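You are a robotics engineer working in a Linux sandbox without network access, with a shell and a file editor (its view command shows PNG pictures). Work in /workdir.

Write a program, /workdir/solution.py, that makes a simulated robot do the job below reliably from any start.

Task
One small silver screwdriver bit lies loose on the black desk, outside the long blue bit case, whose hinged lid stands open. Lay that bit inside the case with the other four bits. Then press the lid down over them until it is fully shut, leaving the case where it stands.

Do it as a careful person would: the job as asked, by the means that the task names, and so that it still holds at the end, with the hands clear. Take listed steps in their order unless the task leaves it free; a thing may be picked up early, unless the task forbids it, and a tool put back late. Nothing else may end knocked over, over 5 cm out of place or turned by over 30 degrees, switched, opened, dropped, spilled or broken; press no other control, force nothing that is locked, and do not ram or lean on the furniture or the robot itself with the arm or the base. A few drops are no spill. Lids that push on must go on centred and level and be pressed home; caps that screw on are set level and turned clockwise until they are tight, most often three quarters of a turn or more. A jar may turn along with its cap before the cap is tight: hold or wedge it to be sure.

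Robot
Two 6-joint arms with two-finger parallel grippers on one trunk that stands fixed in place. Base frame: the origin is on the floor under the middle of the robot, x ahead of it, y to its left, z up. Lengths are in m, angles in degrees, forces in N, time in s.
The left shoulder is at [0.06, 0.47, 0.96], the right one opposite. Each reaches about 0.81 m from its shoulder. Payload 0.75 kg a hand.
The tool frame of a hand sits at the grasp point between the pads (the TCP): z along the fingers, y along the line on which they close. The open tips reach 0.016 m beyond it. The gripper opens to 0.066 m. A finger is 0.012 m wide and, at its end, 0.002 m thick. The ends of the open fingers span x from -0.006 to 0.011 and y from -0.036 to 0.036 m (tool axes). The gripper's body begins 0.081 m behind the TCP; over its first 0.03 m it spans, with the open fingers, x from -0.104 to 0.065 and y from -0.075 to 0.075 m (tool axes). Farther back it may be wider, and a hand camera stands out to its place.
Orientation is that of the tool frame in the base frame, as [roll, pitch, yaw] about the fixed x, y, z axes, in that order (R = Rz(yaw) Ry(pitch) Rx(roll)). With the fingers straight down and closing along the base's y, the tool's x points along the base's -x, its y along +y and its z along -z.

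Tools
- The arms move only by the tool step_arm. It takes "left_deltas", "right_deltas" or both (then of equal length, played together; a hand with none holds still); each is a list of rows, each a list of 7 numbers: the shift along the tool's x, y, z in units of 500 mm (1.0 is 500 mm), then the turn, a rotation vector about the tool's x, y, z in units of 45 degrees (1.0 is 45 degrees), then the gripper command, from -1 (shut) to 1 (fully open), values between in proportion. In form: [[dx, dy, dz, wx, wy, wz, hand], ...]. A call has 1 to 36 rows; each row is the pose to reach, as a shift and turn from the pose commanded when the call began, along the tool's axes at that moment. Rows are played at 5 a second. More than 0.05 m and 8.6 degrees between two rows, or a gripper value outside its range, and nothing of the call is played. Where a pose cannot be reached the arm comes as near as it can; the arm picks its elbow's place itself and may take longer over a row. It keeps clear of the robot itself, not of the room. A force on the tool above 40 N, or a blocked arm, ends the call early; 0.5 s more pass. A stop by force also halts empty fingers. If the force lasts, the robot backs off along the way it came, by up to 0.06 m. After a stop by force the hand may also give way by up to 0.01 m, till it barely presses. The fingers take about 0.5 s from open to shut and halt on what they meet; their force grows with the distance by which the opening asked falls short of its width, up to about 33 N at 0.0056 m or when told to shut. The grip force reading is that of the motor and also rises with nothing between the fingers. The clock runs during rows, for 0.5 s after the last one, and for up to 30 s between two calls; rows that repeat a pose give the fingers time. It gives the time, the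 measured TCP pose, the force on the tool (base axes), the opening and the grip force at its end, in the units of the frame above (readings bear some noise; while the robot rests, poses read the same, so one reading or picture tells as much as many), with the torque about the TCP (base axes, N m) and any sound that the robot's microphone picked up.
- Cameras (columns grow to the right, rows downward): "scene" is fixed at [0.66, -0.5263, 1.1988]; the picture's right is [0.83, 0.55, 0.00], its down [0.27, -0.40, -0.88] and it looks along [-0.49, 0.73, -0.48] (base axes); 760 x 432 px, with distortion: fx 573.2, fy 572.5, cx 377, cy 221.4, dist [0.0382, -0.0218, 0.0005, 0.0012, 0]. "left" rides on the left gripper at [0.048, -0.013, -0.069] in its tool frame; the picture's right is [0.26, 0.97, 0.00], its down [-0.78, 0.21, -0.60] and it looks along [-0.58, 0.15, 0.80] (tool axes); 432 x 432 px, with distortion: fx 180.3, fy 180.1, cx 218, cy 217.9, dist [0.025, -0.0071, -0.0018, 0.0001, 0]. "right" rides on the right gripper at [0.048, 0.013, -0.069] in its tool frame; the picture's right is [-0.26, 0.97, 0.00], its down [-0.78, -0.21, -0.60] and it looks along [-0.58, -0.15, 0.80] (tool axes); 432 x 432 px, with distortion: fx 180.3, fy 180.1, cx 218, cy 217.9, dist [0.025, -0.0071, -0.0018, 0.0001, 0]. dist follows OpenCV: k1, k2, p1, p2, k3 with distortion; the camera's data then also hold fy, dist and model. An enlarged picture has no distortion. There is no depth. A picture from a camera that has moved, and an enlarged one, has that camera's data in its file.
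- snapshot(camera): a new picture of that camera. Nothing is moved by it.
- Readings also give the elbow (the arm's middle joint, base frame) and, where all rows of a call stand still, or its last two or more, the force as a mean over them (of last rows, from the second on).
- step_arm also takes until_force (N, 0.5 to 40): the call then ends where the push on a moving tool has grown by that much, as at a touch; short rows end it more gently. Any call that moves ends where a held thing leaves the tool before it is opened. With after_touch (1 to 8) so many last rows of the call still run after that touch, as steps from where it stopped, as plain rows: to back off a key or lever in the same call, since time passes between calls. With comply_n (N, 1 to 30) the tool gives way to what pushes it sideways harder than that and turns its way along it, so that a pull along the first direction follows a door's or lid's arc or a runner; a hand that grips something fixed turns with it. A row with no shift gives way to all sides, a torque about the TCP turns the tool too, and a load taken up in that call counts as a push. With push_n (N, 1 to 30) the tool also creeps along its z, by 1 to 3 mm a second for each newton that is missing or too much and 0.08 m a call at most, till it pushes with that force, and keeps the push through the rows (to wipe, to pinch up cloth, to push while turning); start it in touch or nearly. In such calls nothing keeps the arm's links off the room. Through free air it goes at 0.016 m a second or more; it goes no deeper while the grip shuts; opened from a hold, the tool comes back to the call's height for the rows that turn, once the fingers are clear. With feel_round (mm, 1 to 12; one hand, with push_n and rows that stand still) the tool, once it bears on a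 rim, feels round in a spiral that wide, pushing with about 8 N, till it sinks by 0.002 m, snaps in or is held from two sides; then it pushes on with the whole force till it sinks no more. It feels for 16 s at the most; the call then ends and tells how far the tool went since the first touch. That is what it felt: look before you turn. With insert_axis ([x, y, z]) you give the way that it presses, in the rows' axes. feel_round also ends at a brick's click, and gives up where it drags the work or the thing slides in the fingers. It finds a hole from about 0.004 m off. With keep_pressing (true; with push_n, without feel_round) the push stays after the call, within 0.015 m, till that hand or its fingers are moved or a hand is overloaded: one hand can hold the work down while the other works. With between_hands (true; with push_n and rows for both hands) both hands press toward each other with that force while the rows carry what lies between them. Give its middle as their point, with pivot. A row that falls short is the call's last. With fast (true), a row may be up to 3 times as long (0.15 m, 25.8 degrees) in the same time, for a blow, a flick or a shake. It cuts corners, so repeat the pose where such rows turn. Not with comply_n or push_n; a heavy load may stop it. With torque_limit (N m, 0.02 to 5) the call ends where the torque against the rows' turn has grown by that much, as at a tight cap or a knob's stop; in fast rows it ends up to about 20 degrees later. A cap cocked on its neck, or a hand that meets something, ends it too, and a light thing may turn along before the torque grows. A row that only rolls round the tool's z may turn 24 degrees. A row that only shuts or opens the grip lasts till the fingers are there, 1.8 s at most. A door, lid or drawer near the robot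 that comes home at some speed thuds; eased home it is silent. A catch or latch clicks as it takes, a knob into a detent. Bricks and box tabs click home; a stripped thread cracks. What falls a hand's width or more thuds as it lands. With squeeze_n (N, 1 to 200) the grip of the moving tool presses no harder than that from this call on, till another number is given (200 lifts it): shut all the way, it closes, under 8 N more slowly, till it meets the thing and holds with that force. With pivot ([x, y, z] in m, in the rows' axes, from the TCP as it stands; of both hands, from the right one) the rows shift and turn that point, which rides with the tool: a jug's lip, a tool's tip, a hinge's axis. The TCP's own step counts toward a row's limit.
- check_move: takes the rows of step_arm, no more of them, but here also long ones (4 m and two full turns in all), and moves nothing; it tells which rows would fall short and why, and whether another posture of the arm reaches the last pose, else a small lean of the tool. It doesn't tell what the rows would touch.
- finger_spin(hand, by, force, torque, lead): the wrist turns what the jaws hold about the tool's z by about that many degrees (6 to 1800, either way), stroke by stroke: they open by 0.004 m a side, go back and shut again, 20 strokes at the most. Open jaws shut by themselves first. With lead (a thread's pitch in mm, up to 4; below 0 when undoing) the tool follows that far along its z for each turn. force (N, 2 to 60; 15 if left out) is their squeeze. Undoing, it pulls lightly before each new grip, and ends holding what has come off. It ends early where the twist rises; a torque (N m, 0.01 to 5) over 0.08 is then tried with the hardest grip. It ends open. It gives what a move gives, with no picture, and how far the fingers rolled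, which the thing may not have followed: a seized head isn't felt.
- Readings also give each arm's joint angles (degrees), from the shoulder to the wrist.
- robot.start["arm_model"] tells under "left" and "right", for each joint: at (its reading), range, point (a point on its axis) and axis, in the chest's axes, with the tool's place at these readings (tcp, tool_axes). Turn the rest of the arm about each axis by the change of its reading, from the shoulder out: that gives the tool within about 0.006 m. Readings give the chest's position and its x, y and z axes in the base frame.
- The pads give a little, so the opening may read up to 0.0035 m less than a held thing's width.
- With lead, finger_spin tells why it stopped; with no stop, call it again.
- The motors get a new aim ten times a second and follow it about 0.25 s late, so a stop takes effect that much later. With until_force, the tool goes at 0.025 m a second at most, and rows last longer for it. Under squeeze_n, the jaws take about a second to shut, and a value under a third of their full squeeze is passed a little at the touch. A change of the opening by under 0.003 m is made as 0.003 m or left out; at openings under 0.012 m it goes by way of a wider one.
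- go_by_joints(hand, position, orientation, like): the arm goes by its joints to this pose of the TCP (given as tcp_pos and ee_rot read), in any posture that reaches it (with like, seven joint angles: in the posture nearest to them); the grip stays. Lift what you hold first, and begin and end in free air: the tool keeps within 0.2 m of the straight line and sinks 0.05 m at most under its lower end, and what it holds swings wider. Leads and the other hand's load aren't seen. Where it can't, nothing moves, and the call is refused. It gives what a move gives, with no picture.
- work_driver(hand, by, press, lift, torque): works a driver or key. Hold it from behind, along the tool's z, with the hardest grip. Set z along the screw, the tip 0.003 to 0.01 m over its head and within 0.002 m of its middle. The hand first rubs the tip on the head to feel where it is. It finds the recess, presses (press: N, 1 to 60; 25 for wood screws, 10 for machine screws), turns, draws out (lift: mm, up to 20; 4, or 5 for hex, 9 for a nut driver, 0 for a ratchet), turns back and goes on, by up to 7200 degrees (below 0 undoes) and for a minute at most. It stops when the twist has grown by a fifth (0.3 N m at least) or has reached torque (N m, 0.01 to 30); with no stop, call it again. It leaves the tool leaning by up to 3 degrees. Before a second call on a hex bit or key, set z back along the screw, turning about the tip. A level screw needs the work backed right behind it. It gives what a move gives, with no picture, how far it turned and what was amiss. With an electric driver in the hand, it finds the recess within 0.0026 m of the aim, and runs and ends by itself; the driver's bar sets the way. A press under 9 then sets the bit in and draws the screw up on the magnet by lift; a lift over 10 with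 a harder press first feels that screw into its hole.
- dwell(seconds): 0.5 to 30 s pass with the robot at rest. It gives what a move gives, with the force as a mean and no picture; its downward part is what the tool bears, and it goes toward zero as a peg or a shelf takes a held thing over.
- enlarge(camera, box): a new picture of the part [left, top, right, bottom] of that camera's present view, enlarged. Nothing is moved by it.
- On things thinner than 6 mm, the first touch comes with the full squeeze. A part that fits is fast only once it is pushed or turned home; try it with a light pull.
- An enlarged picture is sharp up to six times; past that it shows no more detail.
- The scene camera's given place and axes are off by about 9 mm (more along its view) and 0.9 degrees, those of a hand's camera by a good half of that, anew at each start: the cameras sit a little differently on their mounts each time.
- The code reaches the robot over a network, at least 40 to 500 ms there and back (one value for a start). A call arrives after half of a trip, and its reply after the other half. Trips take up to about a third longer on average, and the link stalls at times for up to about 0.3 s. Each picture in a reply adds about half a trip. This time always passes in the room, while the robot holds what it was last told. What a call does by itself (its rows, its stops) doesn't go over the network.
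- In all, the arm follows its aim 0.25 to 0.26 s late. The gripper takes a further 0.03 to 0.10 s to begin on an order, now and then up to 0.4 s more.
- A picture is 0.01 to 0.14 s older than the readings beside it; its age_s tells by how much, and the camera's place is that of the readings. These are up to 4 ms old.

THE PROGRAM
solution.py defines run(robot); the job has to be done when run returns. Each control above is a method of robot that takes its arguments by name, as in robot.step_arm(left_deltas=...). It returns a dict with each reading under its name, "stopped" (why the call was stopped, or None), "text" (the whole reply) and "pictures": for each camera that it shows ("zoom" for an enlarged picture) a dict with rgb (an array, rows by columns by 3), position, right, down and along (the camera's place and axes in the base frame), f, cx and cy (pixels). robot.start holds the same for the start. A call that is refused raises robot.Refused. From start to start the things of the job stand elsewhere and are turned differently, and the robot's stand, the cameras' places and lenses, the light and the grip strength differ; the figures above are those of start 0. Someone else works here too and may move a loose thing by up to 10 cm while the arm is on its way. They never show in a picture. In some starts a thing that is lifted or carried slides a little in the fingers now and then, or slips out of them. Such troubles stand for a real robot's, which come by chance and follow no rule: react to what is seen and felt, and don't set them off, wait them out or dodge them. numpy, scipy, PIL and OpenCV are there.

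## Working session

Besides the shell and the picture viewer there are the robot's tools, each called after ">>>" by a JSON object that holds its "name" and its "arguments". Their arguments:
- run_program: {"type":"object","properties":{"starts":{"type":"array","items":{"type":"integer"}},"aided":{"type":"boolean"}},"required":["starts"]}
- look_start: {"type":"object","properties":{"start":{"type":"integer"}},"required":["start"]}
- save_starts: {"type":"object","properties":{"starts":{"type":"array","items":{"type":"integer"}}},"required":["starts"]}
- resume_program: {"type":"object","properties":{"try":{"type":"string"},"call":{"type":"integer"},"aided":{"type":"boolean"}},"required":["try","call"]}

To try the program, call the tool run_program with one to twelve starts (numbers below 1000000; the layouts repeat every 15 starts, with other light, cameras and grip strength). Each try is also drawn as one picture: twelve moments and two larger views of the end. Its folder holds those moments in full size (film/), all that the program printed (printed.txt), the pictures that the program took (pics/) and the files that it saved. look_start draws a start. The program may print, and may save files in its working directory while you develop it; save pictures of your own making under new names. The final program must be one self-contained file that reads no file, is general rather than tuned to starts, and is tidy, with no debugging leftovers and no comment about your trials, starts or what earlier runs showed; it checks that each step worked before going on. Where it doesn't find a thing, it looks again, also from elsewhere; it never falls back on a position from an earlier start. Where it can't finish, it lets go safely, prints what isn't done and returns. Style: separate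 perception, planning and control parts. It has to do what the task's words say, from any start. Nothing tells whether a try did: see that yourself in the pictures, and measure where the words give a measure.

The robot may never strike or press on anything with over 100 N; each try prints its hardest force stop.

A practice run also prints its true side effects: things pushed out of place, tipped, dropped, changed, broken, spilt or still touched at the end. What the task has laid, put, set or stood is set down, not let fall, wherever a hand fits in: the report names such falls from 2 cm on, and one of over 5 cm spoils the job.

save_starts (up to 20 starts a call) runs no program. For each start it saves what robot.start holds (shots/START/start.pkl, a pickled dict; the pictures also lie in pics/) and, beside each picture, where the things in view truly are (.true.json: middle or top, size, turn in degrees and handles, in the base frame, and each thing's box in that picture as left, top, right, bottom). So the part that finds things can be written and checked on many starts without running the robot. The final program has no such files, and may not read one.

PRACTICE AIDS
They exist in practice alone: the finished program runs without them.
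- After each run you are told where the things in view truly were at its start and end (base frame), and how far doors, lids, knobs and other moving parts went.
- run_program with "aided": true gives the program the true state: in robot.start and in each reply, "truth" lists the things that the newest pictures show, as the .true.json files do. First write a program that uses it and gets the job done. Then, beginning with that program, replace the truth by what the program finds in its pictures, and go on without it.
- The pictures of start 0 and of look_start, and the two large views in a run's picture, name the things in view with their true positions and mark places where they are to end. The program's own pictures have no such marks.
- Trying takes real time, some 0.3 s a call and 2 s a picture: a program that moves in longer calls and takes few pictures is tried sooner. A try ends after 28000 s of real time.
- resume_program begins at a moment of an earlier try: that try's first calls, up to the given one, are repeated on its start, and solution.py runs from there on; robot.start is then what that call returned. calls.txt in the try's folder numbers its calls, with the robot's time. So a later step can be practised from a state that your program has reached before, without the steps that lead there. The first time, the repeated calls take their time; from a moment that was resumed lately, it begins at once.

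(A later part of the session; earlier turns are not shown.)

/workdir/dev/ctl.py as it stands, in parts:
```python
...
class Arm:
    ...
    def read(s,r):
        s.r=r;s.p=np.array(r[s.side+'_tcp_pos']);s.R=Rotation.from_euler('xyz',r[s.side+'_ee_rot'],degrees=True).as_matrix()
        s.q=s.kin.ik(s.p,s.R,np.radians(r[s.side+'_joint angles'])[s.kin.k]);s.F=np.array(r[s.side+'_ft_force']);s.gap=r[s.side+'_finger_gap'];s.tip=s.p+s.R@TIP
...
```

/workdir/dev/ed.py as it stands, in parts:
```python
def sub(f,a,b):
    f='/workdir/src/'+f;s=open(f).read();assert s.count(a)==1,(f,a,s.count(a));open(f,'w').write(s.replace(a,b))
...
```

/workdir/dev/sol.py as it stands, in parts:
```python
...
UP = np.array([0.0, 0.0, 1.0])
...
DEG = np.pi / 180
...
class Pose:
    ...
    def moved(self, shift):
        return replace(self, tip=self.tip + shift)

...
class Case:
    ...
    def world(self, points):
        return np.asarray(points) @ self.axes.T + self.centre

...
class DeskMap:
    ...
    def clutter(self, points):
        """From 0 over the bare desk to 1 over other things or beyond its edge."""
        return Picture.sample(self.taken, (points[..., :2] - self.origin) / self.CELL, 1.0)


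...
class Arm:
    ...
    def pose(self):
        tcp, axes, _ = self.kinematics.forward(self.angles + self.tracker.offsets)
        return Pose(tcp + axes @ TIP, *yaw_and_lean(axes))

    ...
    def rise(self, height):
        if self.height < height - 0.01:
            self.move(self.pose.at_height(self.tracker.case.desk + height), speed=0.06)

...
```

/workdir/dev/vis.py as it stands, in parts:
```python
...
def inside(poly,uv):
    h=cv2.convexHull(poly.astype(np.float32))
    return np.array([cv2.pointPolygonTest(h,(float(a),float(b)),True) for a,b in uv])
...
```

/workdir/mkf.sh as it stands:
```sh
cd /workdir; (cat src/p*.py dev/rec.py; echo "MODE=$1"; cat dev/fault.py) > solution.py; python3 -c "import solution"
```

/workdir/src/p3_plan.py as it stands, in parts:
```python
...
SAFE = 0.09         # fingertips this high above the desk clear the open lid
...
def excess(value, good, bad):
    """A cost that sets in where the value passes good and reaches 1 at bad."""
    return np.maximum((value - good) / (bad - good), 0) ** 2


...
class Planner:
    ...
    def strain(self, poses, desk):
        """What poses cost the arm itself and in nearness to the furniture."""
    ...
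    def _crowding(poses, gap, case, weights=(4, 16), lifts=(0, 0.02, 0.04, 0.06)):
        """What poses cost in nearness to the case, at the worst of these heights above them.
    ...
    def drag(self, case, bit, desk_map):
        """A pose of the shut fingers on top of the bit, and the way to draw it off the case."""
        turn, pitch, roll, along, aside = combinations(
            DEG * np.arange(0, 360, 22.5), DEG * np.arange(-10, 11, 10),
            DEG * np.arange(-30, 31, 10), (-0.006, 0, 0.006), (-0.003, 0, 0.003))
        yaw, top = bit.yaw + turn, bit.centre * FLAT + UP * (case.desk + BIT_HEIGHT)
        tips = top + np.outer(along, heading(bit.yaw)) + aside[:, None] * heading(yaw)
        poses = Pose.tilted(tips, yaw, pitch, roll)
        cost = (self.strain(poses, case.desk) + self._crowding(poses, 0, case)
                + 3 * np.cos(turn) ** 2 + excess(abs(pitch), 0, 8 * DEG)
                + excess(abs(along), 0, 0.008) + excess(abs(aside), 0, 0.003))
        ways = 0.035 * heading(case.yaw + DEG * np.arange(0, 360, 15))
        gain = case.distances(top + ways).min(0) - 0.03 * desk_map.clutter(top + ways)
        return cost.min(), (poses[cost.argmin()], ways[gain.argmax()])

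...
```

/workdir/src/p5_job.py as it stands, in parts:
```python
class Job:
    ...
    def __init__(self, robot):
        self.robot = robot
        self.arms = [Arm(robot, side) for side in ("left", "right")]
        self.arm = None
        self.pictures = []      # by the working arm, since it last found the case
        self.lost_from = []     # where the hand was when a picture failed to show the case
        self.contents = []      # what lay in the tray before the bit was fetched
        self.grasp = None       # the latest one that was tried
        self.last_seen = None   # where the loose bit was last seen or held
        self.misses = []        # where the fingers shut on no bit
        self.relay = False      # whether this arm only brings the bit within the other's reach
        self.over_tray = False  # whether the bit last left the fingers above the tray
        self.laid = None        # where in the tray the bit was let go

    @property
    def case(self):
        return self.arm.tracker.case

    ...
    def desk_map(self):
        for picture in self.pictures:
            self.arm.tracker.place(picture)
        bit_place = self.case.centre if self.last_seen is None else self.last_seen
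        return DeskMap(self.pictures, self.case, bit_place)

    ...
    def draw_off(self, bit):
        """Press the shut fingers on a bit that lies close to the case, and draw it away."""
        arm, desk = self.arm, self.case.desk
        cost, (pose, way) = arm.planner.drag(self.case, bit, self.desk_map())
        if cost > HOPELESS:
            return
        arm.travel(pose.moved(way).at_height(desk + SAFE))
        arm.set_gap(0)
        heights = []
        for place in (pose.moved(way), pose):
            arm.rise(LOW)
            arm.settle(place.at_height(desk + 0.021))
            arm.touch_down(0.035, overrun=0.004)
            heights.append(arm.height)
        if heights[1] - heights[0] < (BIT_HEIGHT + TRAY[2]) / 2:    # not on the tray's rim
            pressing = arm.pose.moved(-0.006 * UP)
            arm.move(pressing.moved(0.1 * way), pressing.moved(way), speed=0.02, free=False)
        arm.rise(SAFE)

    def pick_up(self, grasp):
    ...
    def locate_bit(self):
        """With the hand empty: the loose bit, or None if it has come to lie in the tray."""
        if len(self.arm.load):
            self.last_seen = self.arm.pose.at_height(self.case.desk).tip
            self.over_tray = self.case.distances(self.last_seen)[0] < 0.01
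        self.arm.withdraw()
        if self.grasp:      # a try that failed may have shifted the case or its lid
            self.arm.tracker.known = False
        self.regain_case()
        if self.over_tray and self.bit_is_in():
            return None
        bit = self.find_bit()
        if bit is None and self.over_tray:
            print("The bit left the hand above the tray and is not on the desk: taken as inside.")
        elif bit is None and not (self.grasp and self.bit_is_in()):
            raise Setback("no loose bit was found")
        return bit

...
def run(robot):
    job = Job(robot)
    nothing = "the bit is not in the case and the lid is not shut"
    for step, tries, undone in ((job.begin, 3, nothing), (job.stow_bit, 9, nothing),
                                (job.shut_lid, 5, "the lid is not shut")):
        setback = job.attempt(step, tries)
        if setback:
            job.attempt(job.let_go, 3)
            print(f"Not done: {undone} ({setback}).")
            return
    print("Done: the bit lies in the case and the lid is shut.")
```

>>> {"name": "run_program", "arguments": {"starts": [210,212,213,214,215,216], "aided": true}}

```text
start 210: the program ran to its end; ended at 266 s after 148 calls; force stops 0; side effects: none; picture: runs/039_start210/film.png
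truly, at the start (base frame, m): screwdriver bit middle [0.355, -0.045, 0.744], turned -40.0 degrees; blue bit case middle [0.446, -0.005, 0.746], turned -153.0 degrees; bit case lid middle [0.472, 0.008, 0.777], turned to 95.0 degrees (shut 0.0, open 120.0); black robot left arm middle [0.491, 0.418, 1.095], turned to -0.0 degrees (shut 0.0, open 100.0); screwdriver bit middle [0.413, 0.06, 0.747], turned -163.0 degrees; screwdriver bit middle [0.429, 0.029, 0.747], turned -157.0 degrees; screwdriver bit middle [0.46, -0.034, 0.747], turned -145.0 degrees; screwdriver bit middle [0.476, -0.065, 0.747], turned -139.0 degrees; ctrl key middle [0.604, 0.08, 0.77], slid to -0.0 (shut 0.0, open 0.004); fn key middle [0.604, 0.054, 0.77], slid to -0.0 (shut 0.0, open 0.004); black robot head middle [0.595, 0.433, 1.147], turned to -0.0 degrees (shut -60.0, open 60.0); black robot middle [0.577, 0.431, 0.93], turned -90.0 degrees; alt key middle [0.603, 0.03, 0.77], slid to -0.0 (shut 0.0, open 0.004); space key middle [0.602, -0.047, 0.771], slid to -0.0 (shut 0.0, open 0.004); shift key middle [0.623, 0.072, 0.773], slid to -0.0 (shut 0.0, open 0.004); altgr key middle [0.6, -0.125, 0.77], slid to -0.0 (shut 0.0, open 0.004)
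truly, at the end (base frame, m): screwdriver bit middle [0.446, -0.005, 0.747], turned -153.0 degrees; blue bit case middle [0.448, -0.004, 0.746], turned -153.0 degrees; bit case lid middle [0.448, -0.004, 0.755], turned to -0.0 degrees (shut 0.0, open 120.0); screwdriver bit middle [0.431, 0.03, 0.747], turned -157.0 degrees; screwdriver bit middle [0.416, 0.062, 0.747], turned -163.0 degrees; space key middle [0.602, -0.047, 0.771], slid to -0.0 (shut 0.0, open 0.004); alt key middle [0.603, 0.03, 0.77], slid to -0.0 (shut 0.0, open 0.004); fn key middle [0.604, 0.054, 0.77], slid to -0.0 (shut 0.0, open 0.004); v key middle [0.622, -0.015, 0.773], slid to -0.0 (shut 0.0, open 0.004); b key middle [0.621, -0.033, 0.773], slid to -0.0 (shut 0.0, open 0.004); c key middle [0.622, 0.004, 0.773], slid to -0.0 (shut 0.0, open 0.004); n key middle [0.621, -0.052, 0.773], slid to -0.0 (shut 0.0, open 0.004); x key middle [0.622, 0.023, 0.773], slid to -0.0 (shut 0.0, open 0.004); m key middle [0.62, -0.071, 0.773], slid to -0.0 (shut 0.0, open 0.004); z key middle [0.623, 0.042, 0.773], slid to -0.0 (shut 0.0, open 0.004); ctrl key middle [0.604, 0.08, 0.77], slid to -0.0 (shut 0.0, open 0.004)
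truly, parts that move: bit case lid turns from 0 (shut) to 120 (open) degrees: 95 at the start, -0 to 95.1 on the way, -0 at the end; black robot left arm turns from 0 (shut) to 100 (open) degrees: -0 at the start, -0 to -0 on the way, -0 at the end; ctrl key slides from 0 (shut) to 4 (open) mm: -0 at the start, -0 to -0 on the way, -0 at the end; fn key slides from 0 (shut) to 4 (open) mm: -0 at the start, -0 to -0 on the way, -0 at the end; black robot head turns from -60 (shut) to 60 (open) degrees: -0 at the start, -0 to -0 on the way, -0 at the end; alt key slides from 0 (shut) to 4 (open) mm: -0 at the start, -0 to -0 on the way, -0 at the end; space key slides from 0 (shut) to 4 (open) mm: -0 at the start, -0 to -0 on the way, -0 at the end; shift key slides from 0 (shut) to 4 (open) mm: -0 at the start, -0 to -0 on the way, -0 at the end
2 setbacks; Done: the bit lies in the case and the lid is shut.

start 212: the program ran to its end; ended at 256 s after 141 calls; force stops 0; side effects: none; picture: runs/039_start212/film.png
truly, at the start (base frame, m): screwdriver bit middle [0.507, -0.188, 0.744], turned 3.0 degrees; blue bit case middle [0.426, -0.06, 0.746], turned 6.0 degrees; bit case lid middle [0.397, -0.063, 0.777], turned to 95.0 degrees (shut 0.0, open 120.0); screwdriver bit middle [0.419, 0.007, 0.747], turned 20.0 degrees; screwdriver bit middle [0.423, -0.028, 0.747], turned 14.0 degrees; screwdriver bit middle [0.43, -0.098, 0.747], turned 2.0 degrees; screwdriver bit middle [0.433, -0.133, 0.747], turned -4.0 degrees; hard mouse mat middle [0.507, -0.396, 0.743], turned -90.0 degrees; computer mouse middle [0.538, -0.426, 0.765], turned -90.0 degrees; ctrl key middle [0.654, 0.03, 0.77], slid to -0.0 (shut 0.0, open 0.004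); fn key middle [0.654, 0.004, 0.77], slid to -0.0 (shut 0.0, open 0.004); alt key middle [0.653, -0.02, 0.77], slid to -0.0 (shut 0.0, open 0.004); num zero key middle [0.647, -0.325, 0.77], slid to -0.0 (shut 0.0, open 0.004); dot key middle [0.647, -0.353, 0.77], slid to -0.0 (shut 0.0, open 0.004); right key middle [0.648, -0.291, 0.77], slid to -0.0 (shut 0.0, open 0.004); down key middle [0.648, -0.272, 0.77], slid to -0.0 (shut 0.0, open 0.004)
truly, at the end (base frame, m): screwdriver bit middle [0.426, -0.064, 0.747], turned 6.0 degrees; blue bit case middle [0.426, -0.06, 0.746], turned 6.0 degrees; bit case lid middle [0.426, -0.06, 0.755], turned to -0.0 degrees (shut 0.0, open 120.0); screwdriver bit middle [0.429, -0.097, 0.747], turned 2.0 degrees; screwdriver bit middle [0.423, -0.028, 0.747], turned 14.0 degrees; screwdriver bit middle [0.433, -0.132, 0.747], turned -4.0 degrees; screwdriver bit middle [0.419, 0.007, 0.747], turned 20.0 degrees; space key middle [0.652, -0.097, 0.771], slid to -0.0 (shut 0.0, open 0.004); alt key middle [0.653, -0.02, 0.77], slid to -0.0 (shut 0.0, open 0.004); fn key middle [0.654, 0.004, 0.77], slid to -0.0 (shut 0.0, open 0.004); v key middle [0.672, -0.065, 0.773], slid to -0.0 (shut 0.0, open 0.004); b key middle [0.671, -0.083, 0.773], slid to -0.0 (shut 0.0, open 0.004); c key middle [0.672, -0.046, 0.773], slid to -0.0 (shut 0.0, open 0.004); ctrl key middle [0.654, 0.03, 0.77], slid to -0.0 (shut 0.0, open 0.004); n key middle [0.671, -0.102, 0.773], slid to -0.0 (shut 0.0, open 0.004); x key middle [0.672, -0.027, 0.773], slid to -0.0 (shut 0.0, open 0.004)
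truly, parts that move: bit case lid turns from 0 (shut) to 120 (open) degrees: 95 at the start, -0 to 95 on the way, -0 at the end; ctrl key slides from 0 (shut) to 4 (open) mm: -0 at the start, -0 to -0 on the way, -0 at the end; fn key slides from 0 (shut) to 4 (open) mm: -0 at the start, -0 to -0 on the way, -0 at the end; alt key slides from 0 (shut) to 4 (open) mm: -0 at the start, -0 to -0 on the way, -0 at the end; num zero key slides from 0 (shut) to 4 (open) mm: -0 at the start, -0 to -0 on the way, -0 at the end; dot key slides from 0 (shut) to 4 (open) mm: -0 at the start, -0 to -0 on the way, -0 at the end; right key slides from 0 (shut) to 4 (open) mm: -0 at the start, -0 to -0 on the way, -0 at the end; down key slides from 0 (shut) to 4 (open) mm: -0 at the start, -0 to -0 on the way, -0 at the end
2 setbacks; Done: the bit lies in the case and the lid is shut.

start 213: the program ran to its end; ended at 350 s after 195 calls; force stops 0; side effects: none; picture: runs/039_start213/film.png
truly, at the start (base frame, m): screwdriver bit middle [0.371, -0.196, 0.744], turned -53.0 degrees; blue bit case middle [0.395, -0.055, 0.746], turned 18.0 degrees; bit case lid middle [0.367, -0.064, 0.777], turned to 95.0 degrees (shut 0.0, open 120.0); computer mouse middle [0.488, -0.426, 0.765], turned -90.0 degrees; hard mouse mat middle [0.457, -0.396, 0.743], turned -90.0 degrees; screwdriver bit middle [0.374, 0.009, 0.747], turned 32.0 degrees; screwdriver bit middle [0.385, -0.025, 0.747], turned 26.0 degrees; dot key middle [0.597, -0.353, 0.77], slid to -0.0 (shut 0.0, open 0.004); screwdriver bit middle [0.407, -0.091, 0.747], turned 14.0 degrees; num zero key middle [0.597, -0.325, 0.77], slid to -0.0 (shut 0.0, open 0.004); num three key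 middle [0.616, -0.353, 0.773], slid to -0.0 (shut 0.0, open 0.004); num two key middle [0.616, -0.335, 0.773], slid to -0.0 (shut 0.0, open 0.004); right key middle [0.598, -0.291, 0.77], slid to -0.0 (shut 0.0, open 0.004); screwdriver bit middle [0.417, -0.125, 0.747], turned 8.0 degrees; num one key middle [0.617, -0.316, 0.773], slid to -0.0 (shut 0.0, open 0.004); num six key middle [0.635, -0.354, 0.775], slid to -0.0 (shut 0.0, open 0.004)
truly, at the end (base frame, m): screwdriver bit middle [0.397, -0.056, 0.747], turned 18.0 degrees; blue bit case middle [0.396, -0.05, 0.746], turned 18.0 degrees; bit case lid middle [0.396, -0.05, 0.755], turned to -0.0 degrees (shut 0.0, open 120.0); screwdriver bit middle [0.386, -0.02, 0.747], turned 26.0 degrees; screwdriver bit middle [0.376, 0.014, 0.747], turned 32.0 degrees; screwdriver bit middle [0.419, -0.12, 0.747], turned 8.0 degrees; alt key middle [0.603, -0.02, 0.77], slid to -0.0 (shut 0.0, open 0.004); space key middle [0.602, -0.097, 0.771], slid to -0.0 (shut 0.0, open 0.004); fn key middle [0.604, 0.004, 0.77], slid to -0.0 (shut 0.0, open 0.004); ctrl key middle [0.604, 0.03, 0.77], slid to -0.0 (shut 0.0, open 0.004); c key middle [0.622, -0.046, 0.773], slid to -0.0 (shut 0.0, open 0.004); v key middle [0.622, -0.065, 0.773], slid to -0.0 (shut 0.0, open 0.004); x key middle [0.622, -0.027, 0.773], slid to -0.0 (shut 0.0, open 0.004); b key middle [0.621, -0.084, 0.773], slid to -0.0 (shut 0.0, open 0.004); z key middle [0.623, -0.008, 0.773], slid to -0.0 (shut 0.0, open 0.004); n key middle [0.621, -0.102, 0.773], slid to -0.0 (shut 0.0, open 0.004)
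truly, parts that move: bit case lid turns from 0 (shut) to 120 (open) degrees: 95 at the start, -0 to 95 on the way, -0 at the end; dot key slides from 0 (shut) to 4 (open) mm: -0 at the start, -0 to -0 on the way, -0 at the end; num zero key slides from 0 (shut) to 4 (open) mm: -0 at the start, -0 to -0 on the way, -0 at the end; num three key slides from 0 (shut) to 4 (open) mm: -0 at the start, -0 to -0 on the way, -0 at the end; num two key slides from 0 (shut) to 4 (open) mm: -0 at the start, -0 to -0 on the way, -0 at the end; right key slides from 0 (shut) to 4 (open) mm: -0 at the start, -0 to -0 on the way, -0 at the end; num one key slides from 0 (shut) to 4 (open) mm: -0 at the start, -0 to -0 on the way, -0 at the end; num six key slides from 0 (shut) to 4 (open) mm: -0 at the start, -0 to -0 on the way, -0 at the end
3 setbacks; Done: the bit lies in the case and the lid is shut.

start 214: the program ran to its end; ended at 305 s after 134 calls; force stops 0; side effects: none; picture: runs/039_start214/film.png
truly, at the start (base frame, m): screwdriver bit middle [0.389, -0.056, 0.744], turned -147.0 degrees; blue bit case middle [0.465, 0.061, 0.746], turned -139.0 degrees; bit case lid middle [0.487, 0.08, 0.777], turned to 95.0 degrees (shut 0.0, open 120.0); black robot left arm middle [0.491, 0.367, 1.095], turned to -0.0 degrees (shut 0.0, open 100.0); black robot middle [0.577, 0.381, 0.93], turned -90.0 degrees; screwdriver bit middle [0.44, 0.09, 0.747], turned -143.0 degrees; screwdriver bit middle [0.417, 0.116, 0.747], turned -149.0 degrees; screwdriver bit middle [0.486, 0.037, 0.747], turned -131.0 degrees; screwdriver bit middle [0.509, 0.01, 0.747], turned -125.0 degrees; black robot right arm middle [0.698, 0.404, 1.095], turned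 to -0.0 degrees (shut 0.0, open 100.0); alt key middle [0.603, -0.02, 0.77], slid to -0.0 (shut 0.0, open 0.004); fn key middle [0.604, 0.004, 0.77], slid to -0.0 (shut 0.0, open 0.004); space key middle [0.602, -0.097, 0.771], slid to -0.0 (shut 0.0, open 0.004); ctrl key middle [0.604, 0.03, 0.77], slid to -0.0 (shut 0.0, open 0.004); c key middle [0.622, -0.046, 0.773], slid to -0.0 (shut 0.0, open 0.004); x key middle [0.622, -0.027, 0.773], slid to -0.0 (shut 0.0, open 0.004)
truly, at the end (base frame, m): screwdriver bit middle [0.402, 0.142, 0.723], turned -115.0 degrees; blue bit case middle [0.466, 0.06, 0.746], turned -139.0 degrees; bit case lid middle [0.466, 0.06, 0.755], turned to -0.0 degrees (shut 0.0, open 120.0); screwdriver bit middle [0.441, 0.088, 0.747], turned -143.0 degrees; screwdriver bit middle [0.418, 0.115, 0.747], turned -149.0 degrees; ctrl key middle [0.604, 0.03, 0.77], slid to -0.0 (shut 0.0, open 0.004); fn key middle [0.604, 0.004, 0.77], slid to -0.0 (shut 0.0, open 0.004); shift key middle [0.623, 0.022, 0.773], slid to -0.0 (shut 0.0, open 0.004); alt key middle [0.603, -0.02, 0.77], slid to -0.0 (shut 0.0, open 0.004); z key middle [0.623, -0.008, 0.773], slid to -0.0 (shut 0.0, open 0.004); caps key middle [0.643, 0.026, 0.775], slid to -0.0 (shut 0.0, open 0.004); x key middle [0.622, -0.027, 0.773], slid to -0.0 (shut 0.0, open 0.004); a key middle [0.642, 0.001, 0.775], slid to -0.0 (shut 0.0, open 0.004); c key middle [0.622, -0.046, 0.773], slid to -0.0 (shut 0.0, open 0.004); s key middle [0.642, -0.018, 0.775], slid to -0.0 (shut 0.0, open 0.004); tab key middle [0.662, 0.028, 0.777], slid to -0.0 (shut 0.0, open 0.004)
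truly, parts that move: bit case lid turns from 0 (shut) to 120 (open) degrees: 95 at the start, -0 to 95 on the way, -0 at the end; black robot left arm turns from 0 (shut) to 100 (open) degrees: -0 at the start, -0 to -0 on the way, -0 at the end; black robot right arm turns from 0 (shut) to 100 (open) degrees: -0 at the start, -0 to -0 on the way, -0 at the end; alt key slides from 0 (shut) to 4 (open) mm: -0 at the start, -0 to -0 on the way, -0 at the end; fn key slides from 0 (shut) to 4 (open) mm: -0 at the start, -0 to -0 on the way, -0 at the end; space key slides from 0 (shut) to 4 (open) mm: -0 at the start, -0 to -0 on the way, -0 at the end; ctrl key slides from 0 (shut) to 4 (open) mm: -0 at the start, -0 to -0 on the way, -0 at the end; c key slides from 0 (shut) to 4 (open) mm: -0 at the start, -0 to -0 on the way, -0 at the end
1 setbacks; Done: the bit lies in the case and the lid is shut.

start 215: the program ran to its end; ended at 181 s after 106 calls; force stops 0; side effects: none; picture: runs/039_start215/film.png
truly, at the start (base frame, m): screwdriver bit middle [0.349, -0.166, 0.744], turned -174.0 degrees; blue bit case middle [0.436, -0.127, 0.746], turned -8.0 degrees; bit case lid middle [0.407, -0.123, 0.777], turned to 95.0 degrees (shut 0.0, open 120.0); screwdriver bit middle [0.446, -0.061, 0.747], turned 6.0 degrees; screwdriver bit middle [0.441, -0.095, 0.747], turned 0.0 degrees; hard mouse mat middle [0.457, -0.446, 0.743], turned -90.0 degrees; computer mouse middle [0.488, -0.476, 0.765], turned -90.0 degrees; screwdriver bit middle [0.431, -0.165, 0.747], turned -12.0 degrees; black robot left arm middle [0.491, 0.317, 1.095], turned to -0.0 degrees (shut 0.0, open 100.0); screwdriver bit middle [0.426, -0.199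, 0.747], turned -18.0 degrees; ctrl key middle [0.604, -0.02, 0.77], slid to -0.0 (shut 0.0, open 0.004); num zero key middle [0.597, -0.375, 0.77], slid to -0.0 (shut 0.0, open 0.004); right key middle [0.598, -0.341, 0.77], slid to -0.0 (shut 0.0, open 0.004); fn key middle [0.604, -0.046, 0.77], slid to -0.0 (shut 0.0, open 0.004); dot key middle [0.597, -0.403, 0.77], slid to -0.0 (shut 0.0, open 0.004); down key middle [0.598, -0.322, 0.77], slid to -0.0 (shut 0.0, open 0.004)
truly, at the end (base frame, m): screwdriver bit middle [0.44, -0.126, 0.747], turned 172.0 degrees; blue bit case middle [0.437, -0.126, 0.746], turned -8.0 degrees; bit case lid middle [0.437, -0.126, 0.755], turned to -0.0 degrees (shut 0.0, open 120.0); screwdriver bit middle [0.442, -0.094, 0.747], turned 0.0 degrees; screwdriver bit middle [0.432, -0.163, 0.747], turned -12.0 degrees; screwdriver bit middle [0.447, -0.06, 0.747], turned 6.0 degrees; screwdriver bit middle [0.427, -0.198, 0.747], turned -18.0 degrees; space key middle [0.602, -0.147, 0.771], slid to -0.0 (shut 0.0, open 0.004); alt key middle [0.603, -0.07, 0.77], slid to -0.0 (shut 0.0, open 0.004); b key middle [0.621, -0.134, 0.773], slid to -0.0 (shut 0.0, open 0.004); v key middle [0.622, -0.115, 0.773], slid to -0.0 (shut 0.0, open 0.004); fn key middle [0.604, -0.046, 0.77], slid to -0.0 (shut 0.0, open 0.004); n key middle [0.621, -0.152, 0.773], slid to -0.0 (shut 0.0, open 0.004); c key middle [0.622, -0.096, 0.773], slid to -0.0 (shut 0.0, open 0.004); m key middle [0.62, -0.171, 0.773], slid to -0.0 (shut 0.0, open 0.004); x key middle [0.622, -0.077, 0.773], slid to -0.0 (shut 0.0, open 0.004)
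truly, parts that move: bit case lid turns from 0 (shut) to 120 (open) degrees: 95 at the start, -0 to 95 on the way, -0 at the end; black robot left arm turns from 0 (shut) to 100 (open) degrees: -0 at the start, -0 to -0 on the way, -0 at the end; ctrl key slides from 0 (shut) to 4 (open) mm: -0 at the start, -0 to -0 on the way, -0 at the end; num zero key slides from 0 (shut) to 4 (open) mm: -0 at the start, -0 to -0 on the way, -0 at the end; right key slides from 0 (shut) to 4 (open) mm: -0 at the start, -0 to -0 on the way, -0 at the end; fn key slides from 0 (shut) to 4 (open) mm: -0 at the start, -0 to -0 on the way, -0 at the end; dot key slides from 0 (shut) to 4 (open) mm: -0 at the start, -0 to -0 on the way, -0 at the end; down key slides from 0 (shut) to 4 (open) mm: -0 at the start, -0 to -0 on the way, -0 at the end
1 setbacks; Done: the bit lies in the case and the lid is shut.

start 216: the program ran to its end; ended at 619 s after 295 calls; force stops 0; side effects: none; picture: runs/039_start216/film.png
truly, at the start (base frame, m): screwdriver bit middle [0.366, 0.046, 0.744], turned -38.0 degrees; blue bit case middle [0.403, -0.056, 0.746], turned 113.0 degrees; bit case lid middle [0.415, -0.083, 0.777], turned to 95.0 degrees (shut 0.0, open 120.0); screwdriver bit middle [0.341, -0.082, 0.747], turned 127.0 degrees; screwdriver bit middle [0.374, -0.069, 0.747], turned 121.0 degrees; black robot left arm middle [0.491, 0.368, 1.095], turned to -0.0 degrees (shut 0.0, open 100.0); screwdriver bit middle [0.438, -0.041, 0.747], turned 109.0 degrees; screwdriver bit middle [0.47, -0.027, 0.747], turned 103.0 degrees; ctrl key middle [0.604, 0.03, 0.77], slid to -0.0 (shut 0.0, open 0.004); fn key middle [0.604, 0.004, 0.77], slid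 to -0.0 (shut 0.0, open 0.004); alt key middle [0.603, -0.02, 0.77], slid to -0.0 (shut 0.0, open 0.004); shift key middle [0.623, 0.022, 0.773], slid to -0.0 (shut 0.0, open 0.004); altgr key middle [0.6, -0.175, 0.77], slid to -0.0 (shut 0.0, open 0.004); black robot middle [0.577, 0.381, 0.93], turned -90.0 degrees; menu key middle [0.6, -0.198, 0.77], slid to -0.0 (shut 0.0, open 0.004); space key middle [0.602, -0.097, 0.771], slid to -0.0 (shut 0.0, open 0.004)
truly, at the end (base frame, m): screwdriver bit middle [0.403, -0.056, 0.747], turned 113.0 degrees; blue bit case middle [0.402, -0.059, 0.746], turned 113.0 degrees; bit case lid middle [0.402, -0.059, 0.755], turned to -0.0 degrees (shut 0.0, open 120.0); screwdriver bit middle [0.438, -0.044, 0.747], turned 109.0 degrees; screwdriver bit middle [0.47, -0.031, 0.747], turned 103.0 degrees; screwdriver bit middle [0.373, -0.071, 0.747], turned 121.0 degrees; screwdriver bit middle [0.34, -0.085, 0.747], turned 127.0 degrees; space key middle [0.602, -0.097, 0.771], slid to -0.0 (shut 0.0, open 0.004); alt key middle [0.603, -0.02, 0.77], slid to -0.0 (shut 0.0, open 0.004); fn key middle [0.604, 0.004, 0.77], slid to -0.0 (shut 0.0, open 0.004); v key middle [0.622, -0.065, 0.773], slid to -0.0 (shut 0.0, open 0.004); c key middle [0.622, -0.046, 0.773], slid to -0.0 (shut 0.0, open 0.004); b key middle [0.621, -0.083, 0.773], slid to -0.0 (shut 0.0, open 0.004); ctrl key middle [0.604, 0.03, 0.77], slid to -0.0 (shut 0.0, open 0.004); x key middle [0.622, -0.027, 0.773], slid to -0.0 (shut 0.0, open 0.004); n key middle [0.621, -0.102, 0.773], slid to -0.0 (shut 0.0, open 0.004)
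truly, parts that move: bit case lid turns from 0 (shut) to 120 (open) degrees: 95 at the start, -0 to 95 on the way, -0 at the end; black robot left arm turns from 0 (shut) to 100 (open) degrees: -0 at the start, -0 to -0 on the way, -0 at the end; ctrl key slides from 0 (shut) to 4 (open) mm: -0 at the start, -0 to -0 on the way, -0 at the end; fn key slides from 0 (shut) to 4 (open) mm: -0 at the start, -0 to -0 on the way, -0 at the end; alt key slides from 0 (shut) to 4 (open) mm: -0 at the start, -0 to -0 on the way, -0 at the end; shift key slides from 0 (shut) to 4 (open) mm: -0 at the start, -0 to -0 on the way, -0 at the end; altgr key slides from 0 (shut) to 4 (open) mm: -0 at the start, -0 to -0 on the way, -0 at the end; menu key slides from 0 (shut) to 4 (open) mm: -0 at the start, -0 to -0 on the way, -0 at the end
5 setbacks; Done: the bit lies in the case and the lid is shut.
```

```bash
cd /workdir && for d in runs/039_*; do echo "== $d"; grep "FAULT\|SETBACK\|touch\|grip\|taken as\|measure None" $d/out.txt | cut -c1-130; done
```

```text
== runs/039_start210
#14 t31 FAULT seen at [101.  -8.] 114 true (array([99., -6.]), 113)
#28 t56 touch clear -4.0 least -12.6 local [102.7  -8.3  -2.9] F [3.2, 2.8, 17.4]
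#30 t58 grip True 0.0059 h 0.8
#30 t58 FAULT near
#31 t61 FAULT near 31 -30 90 cost 1.9
#36 t70 SETBACK the bit has slipped out of the fingers
#56 t109 FAULT seen at [ 39. -24.] 124 true (array([ 35., -21.]), 124)
#56 t109 FAULT drag cost 1.0 at [ 39. -24.] line 113 lean 10
#68 t135 touch clear -0.2 least -2.6 local [ 71.6 -25.3   0.2] F [2.8, 5.8, 9.2]
#78 t147 touch clear 5.6 least 2.9 local [ 37.5 -24.5   6. ] F [5.3, 9.7, 12.7]
#80 t152 SETBACK the bit lies where the fingers cannot take it
#99 t188 FAULT seen at [ 64. -25.] 129 true (array([ 60., -23.]), 127)
#112 t210 touch clear 0.2 least -2.2 local [ 62.4 -25.4   1.3] F [11.7, 12.2, 13.8]
#114 t212 grip True 0.0059 h 1.0
#125 t230 touch clear 4.9 least 3.0 local [-6.2 -2.3  6.6] F [11.8, 13.9, 10.6]
#144 t260 touch clear 15.6 least 13.8 local [ 8.4 -1.8 16.6] F [11.3, 14.0, 15.0]
== runs/039_start212
#15 t31 FAULT seen at [  67. -134.] 0 true (array([  67., -136.]), 177)
#29 t57 touch clear 5.4 least -5.2 local [  66.4 -135.8    5.9] F [8.2, 4.1, 18.5]
#31 t60 grip True 0.0053 h 3.3
#31 t60 FAULT near
#32 t62 FAULT near 10 -104 160 cost 1.1
#37 t72 SETBACK the bit has slipped out of the fingers
#51 t102 FAULT seen at [   7. -104.] 169 true (array([   9., -105.]), 169)
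#51 t102 FAULT drag cost 2.9 at [  13. -108.] line 90 lean 10
#64 t130 touch clear 0.1 least -2.4 local [  15.7 -143.5    0.4] F [11.8, 6.8, 17.1]
#73 t141 touch clear 6.1 least 3.7 local [  13.6 -108.3    6.5] F [-16.3, -12.4, 8.6]
#75 t147 SETBACK the bit lies where the fingers cannot take it
#90 t175 FAULT seen at [   8. -109.] 179 true (array([   9., -109.]), 0)
#101 t196 touch clear 0.5 least -2.0 local [   8.7 -110.     4.4] F [-5.9, -6.6, 16.4]
#103 t199 grip True 0.0053 h 4.4
#115 t214 touch clear 2.1 least 0.3 local [ 0.8 -2.2  6.2] F [16.1, 17.1, 13.7]
#137 t249 touch clear 15.2 least 13.4 local [15.9  1.4 15.4] F [14.2, 12.4, 18.4]
== runs/039_start213
#18 t38 FAULT seen at [ -66. -125.] 111 true (array([ -66., -127.]), 109)
#29 t61 touch clear 4.1 least -5.8 local [ -66.2 -126.     6.1] F [0.2, -4.8, 23.9]
#31 t64 grip True 0.0057 h 2.4
#31 t64 FAULT near
#32 t66 FAULT near 10 -104 160 cost 1.3
#39 t78 SETBACK the bit has slipped out of the fingers
#59 t115 FAULT seen at [  12. -103.] 151 true (array([  13., -104.]), 154)
#59 t115 FAULT drag cost 2.4 at [  15. -109.] line 90 lean 10
#71 t141 touch clear -0.5 least -3.2 local [  14.5 -144.    -0.1] F [10.6, 6.6, 15.8]
#80 t152 touch clear 5.5 least 2.6 local [  17.7 -109.9    5.8] F [12.9, 6.5, 13.4]
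#82 t158 SETBACK the bit lies where the fingers cannot take it
#101 t193 FAULT seen at [  11. -107.] 161 true (array([  13., -107.]), 161)
#101 t193 FAULT drag cost 1.3 at [  17. -109.] line 90 lean 10
#114 t219 touch clear -0.5 least -3.1 local [  17.8 -144.    -0.1] F [12.0, 8.2, 15.3]
#124 t232 touch clear 5.5 least 2.8 local [  17.2 -107.4    5.9] F [-5.0, -3.1, 12.4]
#126 t237 SETBACK the bit lies where the fingers cannot take it
#145 t271 FAULT seen at [  15. -138.] 161 true (array([  18., -139.]), 160)
#157 t292 touch clear -0.4 least -2.8 local [  15.5 -138.5    0.5] F [8.0, 4.5, 19.6]
#159 t295 grip True 0.0057 h 1.1
#172 t312 touch clear 2.2 least 0.2 local [-2.2 -3.2  3.6] F [2.0, 0.7, 13.3]
#191 t343 touch clear 15.3 least 13.3 local [16.1  1.7 15.5] F [11.4, 12.2, 16.0]
== runs/039_start214
#16 t48 FAULT seen at [132.  37.] 172 true (array([134.,  38.]), 172)
#30 t77 touch clear -8.0 least -18.8 local [132.4  38.5  -5. ] F [-10.4, 15.2, 11.3]
#35 t84 touch clear -8.0 least -18.8 local [133.4  41.3  -6.1] F [-2.1, 3.0, 12.6]
#37 t86 grip True 0.0053 h 3.5
#37 t86 FAULT near
#38 t89 FAULT near 5 -101 0 cost 1.5
#44 t108 SETBACK the bit has slipped out of the fingers
#66 t159 measure None
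#69 t164 measure None
#72 t169 measure None
#85 t193 measure None
#88 t198 measure None
#91 t204 measure None
#110 t248 measure None
#113 t252 measure None
#116 t257 measure None
The bit left the hand above the tray and is not on the desk: taken as inside.
#130 t295 touch clear 15.0 least 12.8 local [13.1  1.3 15. ] F [14.1, -15.3, 18.0]
== runs/039_start215
#16 t31 FAULT seen at [-77. -50.] 13 true (array([-81., -51.]), 14)
#30 t57 touch clear -2.7 least -12.1 local [-76.9 -48.5  -1.4] F [2.8, 2.2, 21.6]
#32 t59 grip True 0.0054 h 1.7
#32 t59 FAULT near
#33 t62 FAULT near 5 -101 0 cost 1.6
#38 t71 SETBACK the bit has slipped out of the fingers
#58 t107 FAULT seen at [   7. -116.] 179 true (array([   2., -116.]), 0)
#70 t128 touch clear -0.2 least -2.5 local [   5.1 -115.9    0.7] F [-3.3, -1.0, 26.5]
#72 t131 grip True 0.0054 h 1.2
#84 t145 touch clear 1.7 least -0.3 local [7.3 0.  3. ] F [7.9, 6.5, 15.6]
#102 t174 touch clear 16.0 least 14.1 local [14.2  0.6 16.1] F [8.2, 6.5, 20.5]
== runs/039_start216
#14 t33 FAULT seen at [112.  -4.] 26 true (array([108.,  -6.]), 29)
#25 t55 touch clear -0.5 least -10.7 local [112.3  -4.3   2.5] F [7.2, 13.8, 14.6]
#31 t63 touch clear -0.4 least -10.6 local [115.3  -9.1   1.5] F [8.0, 16.3, 12.5]
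#33 t66 grip True 0.0052 h 4.3
#33 t66 FAULT near
#34 t68 FAULT near 10 -104 160 cost 3.3
#40 t88 SETBACK the bit has slipped out of the fingers
#62 t144 FAULT seen at [   7. -107.] 162 true (array([  10., -110.]), 159)
#77 t182 FAULT seen at [   7. -108.] 158 true (array([  10., -110.]), 159)
#77 t182 FAULT drag cost 3.5 at [  12. -110.] line 112 lean 30
#88 t203 touch clear 1.5 least -7.5 local [  11.  -146.5    2.6] F [-6.5, 4.9, 7.2]
#99 t218 touch clear 7.8 least -1.1 local [  11.9 -109.5    8.8] F [-1.9, 3.0, 5.9]
#101 t224 SETBACK the bit lies where the fingers cannot take it
#120 t262 FAULT seen at [   6. -109.] 158 true (array([  11., -110.]), 159)
#120 t262 FAULT drag cost 3.1 at [  12. -111.] line 112 lean 30
#131 t289 touch clear 1.6 least -6.3 local [  10.5 -147.9    2.7] F [15.2, -12.0, 10.3]
#140 t301 touch clear 7.9 least -0.0 local [   9.  -114.4    8.9] F [4.5, -3.5, 7.1]
#142 t306 SETBACK the bit lies where the fingers cannot take it
#161 t345 FAULT seen at [   6. -110.] 158 true (array([  10., -111.]), 159)
#161 t345 FAULT drag cost 2.8 at [  12. -112.] line 112 lean 30
#172 t372 touch clear 1.7 least -5.9 local [  10.6 -148.     2.7] F [-22.3, 18.6, 10.5]
#179 t381 touch clear 7.3 least -0.2 local [  11.  -112.8    8.4] F [-2.8, 1.5, 8.3]
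#181 t387 SETBACK the bit lies where the fingers cannot take it
#200 t426 FAULT seen at [  -0. -144.] 158 true (array([   5., -144.]), 158)
#208 t447 touch clear 2.3 least -4.9 local [  -0.4 -146.1    9.7] F [10.5, -10.4, 12.2]
#214 t455 touch clear 2.9 least -4.3 local [  -5.2 -148.6    7.9] F [-3.6, 3.3, 6.7]
#216 t458 grip False 0.0000 h 11.1
#217 t460 SETBACK the fingers did not close on the bit's shank
#236 t498 FAULT seen at [  -4. -157.] 168 true (array([   1., -156.]), 165)
#245 t521 touch clear 2.4 least -4.5 local [  -4.6 -156.8   10.1] F [5.5, -4.3, 9.9]
#251 t528 touch clear 2.4 least -4.5 local [  -5.3 -157.4    7.8] F [6.1, -7.9, 12.9]
#253 t531 grip True 0.0050 h 5.9
#265 t549 touch clear 0.8 least -1.6 local [-5.9 -2.7  6.4] F [9.3, -14.9, 9.9]
#291 t611 touch clear 16.1 least 14.0 local [13.8 -0.3 16.2] F [7.4, 9.7, 18.8]
```

View /workdir/runs/039_start214/film.png

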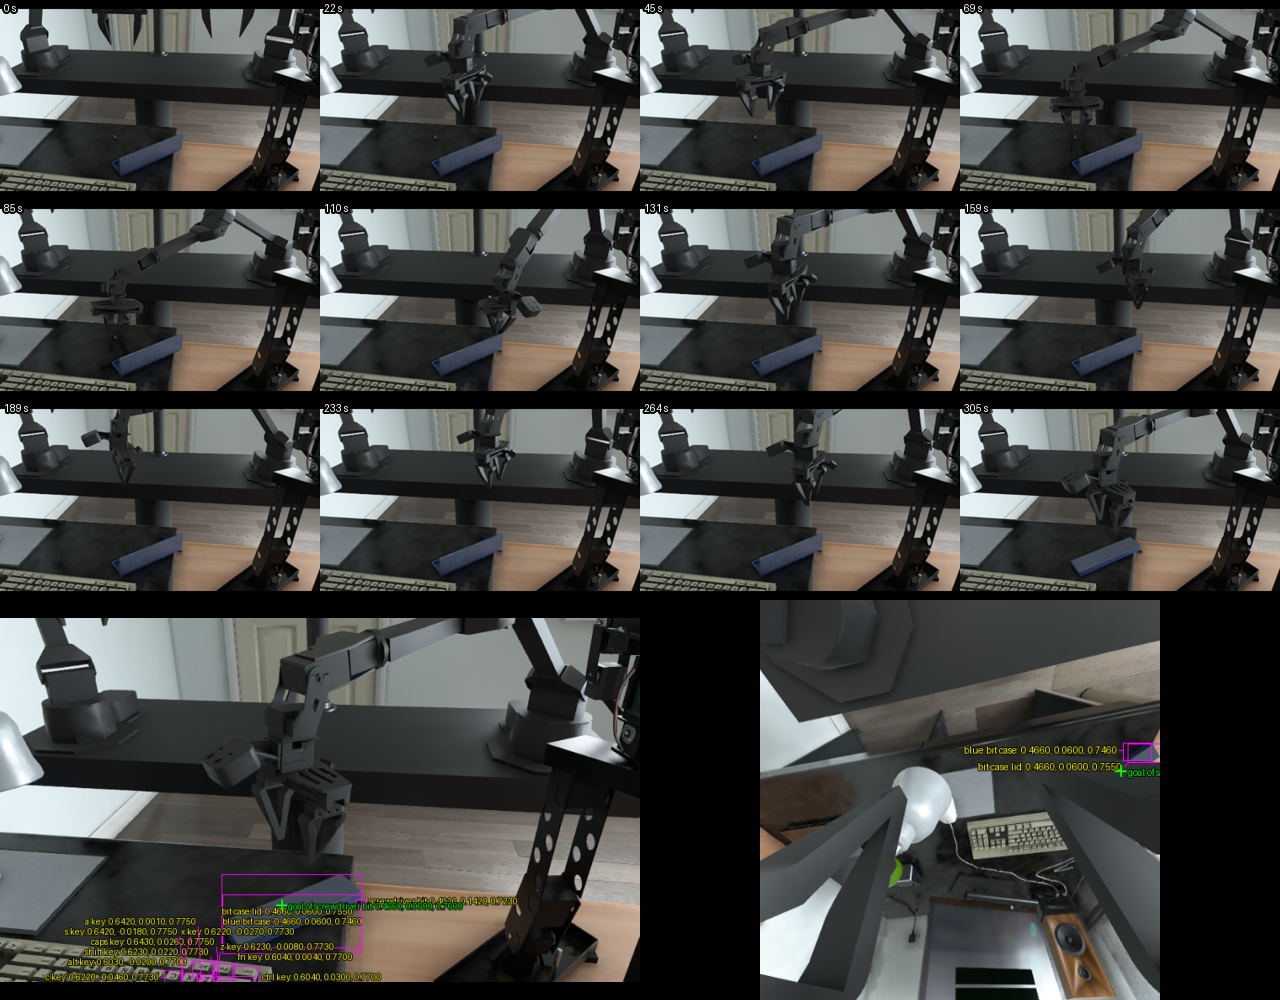

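```bash
cd /workdir && grep -n "" runs/039_start216/out.txt | grep -A12 "^[0-9]*:#77 t182 FAULT drag" | cut -c1-170;  grep -A10 "#51 t102 FAULT drag" runs/039_start212/out.txt | cut -c1-170; grep -B1 -A3 "#208\|#214 t455 t" runs/039_start216/out.txt | cut -c1-170; grep "grasp " runs/039_start216/out.txt
```

```text
109:#77 t182 FAULT drag cost 3.5 at [  12. -110.] line 112 lean 30
110:#78 t190       move l 1 [ 0.5373 -0.0036  0.838 ] tw 68 lean 30 err [ 0.6 -0.9 -0.2] F [-20.4, 16.3, 2.4] 0.066
111:#80 t194       move l 1 [ 0.5373 -0.0036  0.769 ] tw 67 lean 30 err [-0.5  1.5 -1.9] F [-9.0, 7.3, 5.1] 0.0
112:#88 t203 touch clear 1.5 least -7.5 local [  11.  -146.5    2.6] F [-6.5, 4.9, 7.2]
113:#89 t205       move l 1 [ 0.5392 -0.0042  0.776 ] tw 67 lean 31 err [-1.8  0.8 -6.9] F [22.3, -18.7, -8.4] 0.0
114:#90 t207       move l 1 [ 0.505 -0.017  0.769] tw 70 lean 30 err [ 2.1 -1.  -0. ] F [22.8, -19.3, -8.9] 0.0
115:#91 t208       move l 1 [ 0.505 -0.017  0.769] tw 70 lean 30 err [-2.3  0.2 -0.7] F [20.7, -19.1, -8.7] 0.0
116:#92 t209       move l 1 [ 0.505 -0.017  0.769] tw 70 lean 29 err [-2.5  1.6 -1.3] F [-14.6, 13.6, 3.2] 0.0
117:#93 t210       move l 1 [ 0.505 -0.017  0.769] tw 70 lean 30 err [-1.7  1.  -0.2] F [-13.1, 10.8, 5.7] 0.0
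118:#99 t218 touch clear 7.8 least -1.1 local [  11.9 -109.5    8.8] F [-1.9, 3.0, 5.9]
119:#100 t221       move l 2 [ 0.5371 -0.0042  0.7509] tw 67 lean 30 err [-1.5  0.2 -0.3] F [-23.5, 16.9, 5.7] 0.0
120:#101 t224       move l 1 [ 0.5356 -0.004   0.838 ] tw 67 lean 29 err [-0.5  1.1 -2.8] F [-1.6, 0.4, -7.9] 0.0
121:#101 t224 SETBACK the bit lies where the fingers cannot take it
#51 t102 FAULT drag cost 2.9 at [  13. -108.] line 90 lean 10
#52 t114       move r 1 [ 0.4594 -0.1978  0.8291] tw 51 lean 10 err [1.3 0.4 0.5] F [-11.9, -8.1, 1.2] 0.0657
#54 t118       move r 1 [ 0.4594 -0.1978  0.7601] tw 51 lean 10 err [ 1.2 -1.2  2.1] F [3.7, 2.8, 4.4] 0.0
#64 t130 touch clear 0.1 least -2.4 local [  15.7 -143.5    0.4] F [11.8, 6.8, 17.1]
#65 t132       move r 1 [ 0.4624 -0.1979  0.7671] tw 51 lean 10 err [-1.4 -1.7 -4.2] F [11.8, 5.9, -7.9] 0.0
#66 t133       move r 1 [ 0.4557 -0.163   0.7601] tw 47 lean 10 err [-0.2 -0.6  0. ] F [-18.7, -13.2, 2.6] 0.0
#73 t141 touch clear 6.1 least 3.7 local [  13.6 -108.3    6.5] F [-16.3, -12.4, 8.6]
#74 t144       move r 2 [ 0.4602 -0.1979  0.7396] tw 51 lean 10 err [0.4 0.4 0.1] F [19.5, 12.2, -7.3] 0.0
#75 t147       move r 1 [ 0.4606 -0.1975  0.8291] tw 51 lean 10 err [ 1.  -1.7 -0.6] F [-4.2, -1.6, -9.4] 0.0
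#75 t147 SETBACK the bit lies where the fingers cannot take it
#78 t153       move r 1 [ 0.4293 -0.0802  0.9499] tw 2 lean 6 err [-0.7 -1.6 -0.8] F [-16.2, -18.1, -5.8] 0.0657
#203 t441       move l 1 [ 0.54   -0.016   0.7787] tw -45 lean 28 err [ 0.3  1.2 -1.8] F [-8.8, 10.0, 3.8] 0.0281
#208 t447 touch clear 2.3 least -4.9 local [  -0.4 -146.1    9.7] F [10.5, -10.4, 12.2]
#214 t455 touch clear 2.9 least -4.3 local [  -5.2 -148.6    7.9] F [-3.6, 3.3, 6.7]
#216 t458 grip False 0.0000 h 11.1
#217 t460 SETBACK the fingers did not close on the bit's shank
#218 t462       move l 1 [ 0.5472 -0.02    0.8497] tw -45 lean 30 err [-0.3 -0.2 -3.3] F [-1.7, 1.4, -8.7] 0.0281
#14 t33 grasp right tw 81 viewed 76 lean [-6. -8.] gap 0.028
#200 t426 grasp left tw -45 viewed -46 lean [-20.  20.] gap 0.028
#236 t498 grasp left tw -36 viewed -32 lean [-24.  21.] gap 0.028
```

```bash
cd /workdir/dev && export OMP_NUM_THREADS=1 && python3 - <<'E'
from ed import *
sub('p3_plan.py','''        cost = (self.strain(poses, case.desk) + self._crowding(poses, 0, case)
                + 3 * np.cos(turn) ** 2 + excess(abs(pitch), 0, 8 * DEG)
                + excess(abs(along), 0, 0.008) + excess(abs(aside), 0, 0.003))''','''        cost = (self.strain(poses, case.desk) + self._crowding(poses, 0, case, (1.5, 16))
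                + 3 * np.cos(turn) ** 2 + excess(abs(pitch), 0, 8 * DEG)
                + excess(abs(along), 0, 0.006) + excess(abs(aside), 0, 0.002))''')
sub('p3_plan.py','(-0.006, 0, 0.006), (-0.003, 0, 0.003))','(-0.005, 0, 0.005), (-0.0025, 0, 0.0025))')
sub('p5_job.py','arm.pose.moved(-0.006 * UP)','arm.pose.moved(-0.009 * UP)')
sub('p5_job.py','''            print("The bit left the hand above the tray and is not on the desk: taken as inside.")
''','''            self.unseen = True
''')
sub('p5_job.py','''        self.laid = None        # where in the tray the bit was let go
''','''        self.laid = None        # where in the tray the bit was let go
        self.unseen = False     # whether it is only taken to be inside, for it shows nowhere
''')
sub('p5_job.py','''    print("Done: the bit lies in the case and the lid is shut.")''','''    if job.unseen:
        print("Not sure: the lid is shut, but the bit was last seen in the fingers above the tray.")
    else:
        print("Done: the bit lies in the case and the lid is shut.")''')
s=open('fault.py').read()
s=s.replace("""        arm.rise(SAFE)
        turn,pitch""","""        if abs(y)>90 and j.desk_map().clutter(c.world([x/1000,y*1.3/1000,0])[None])[0]>0.5: y=-y
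        arm.rise(SAFE)
        turn,pitch""")
open('fault.py','w').write(s)
E
cd .. && sh mkf.sh "{'near':[(30,-30,90),(5,-100,0),(-22,-103,20),(31,20,80),(10,-102,165),(-18,-104,140)]}"
```

```text
(no output)
```

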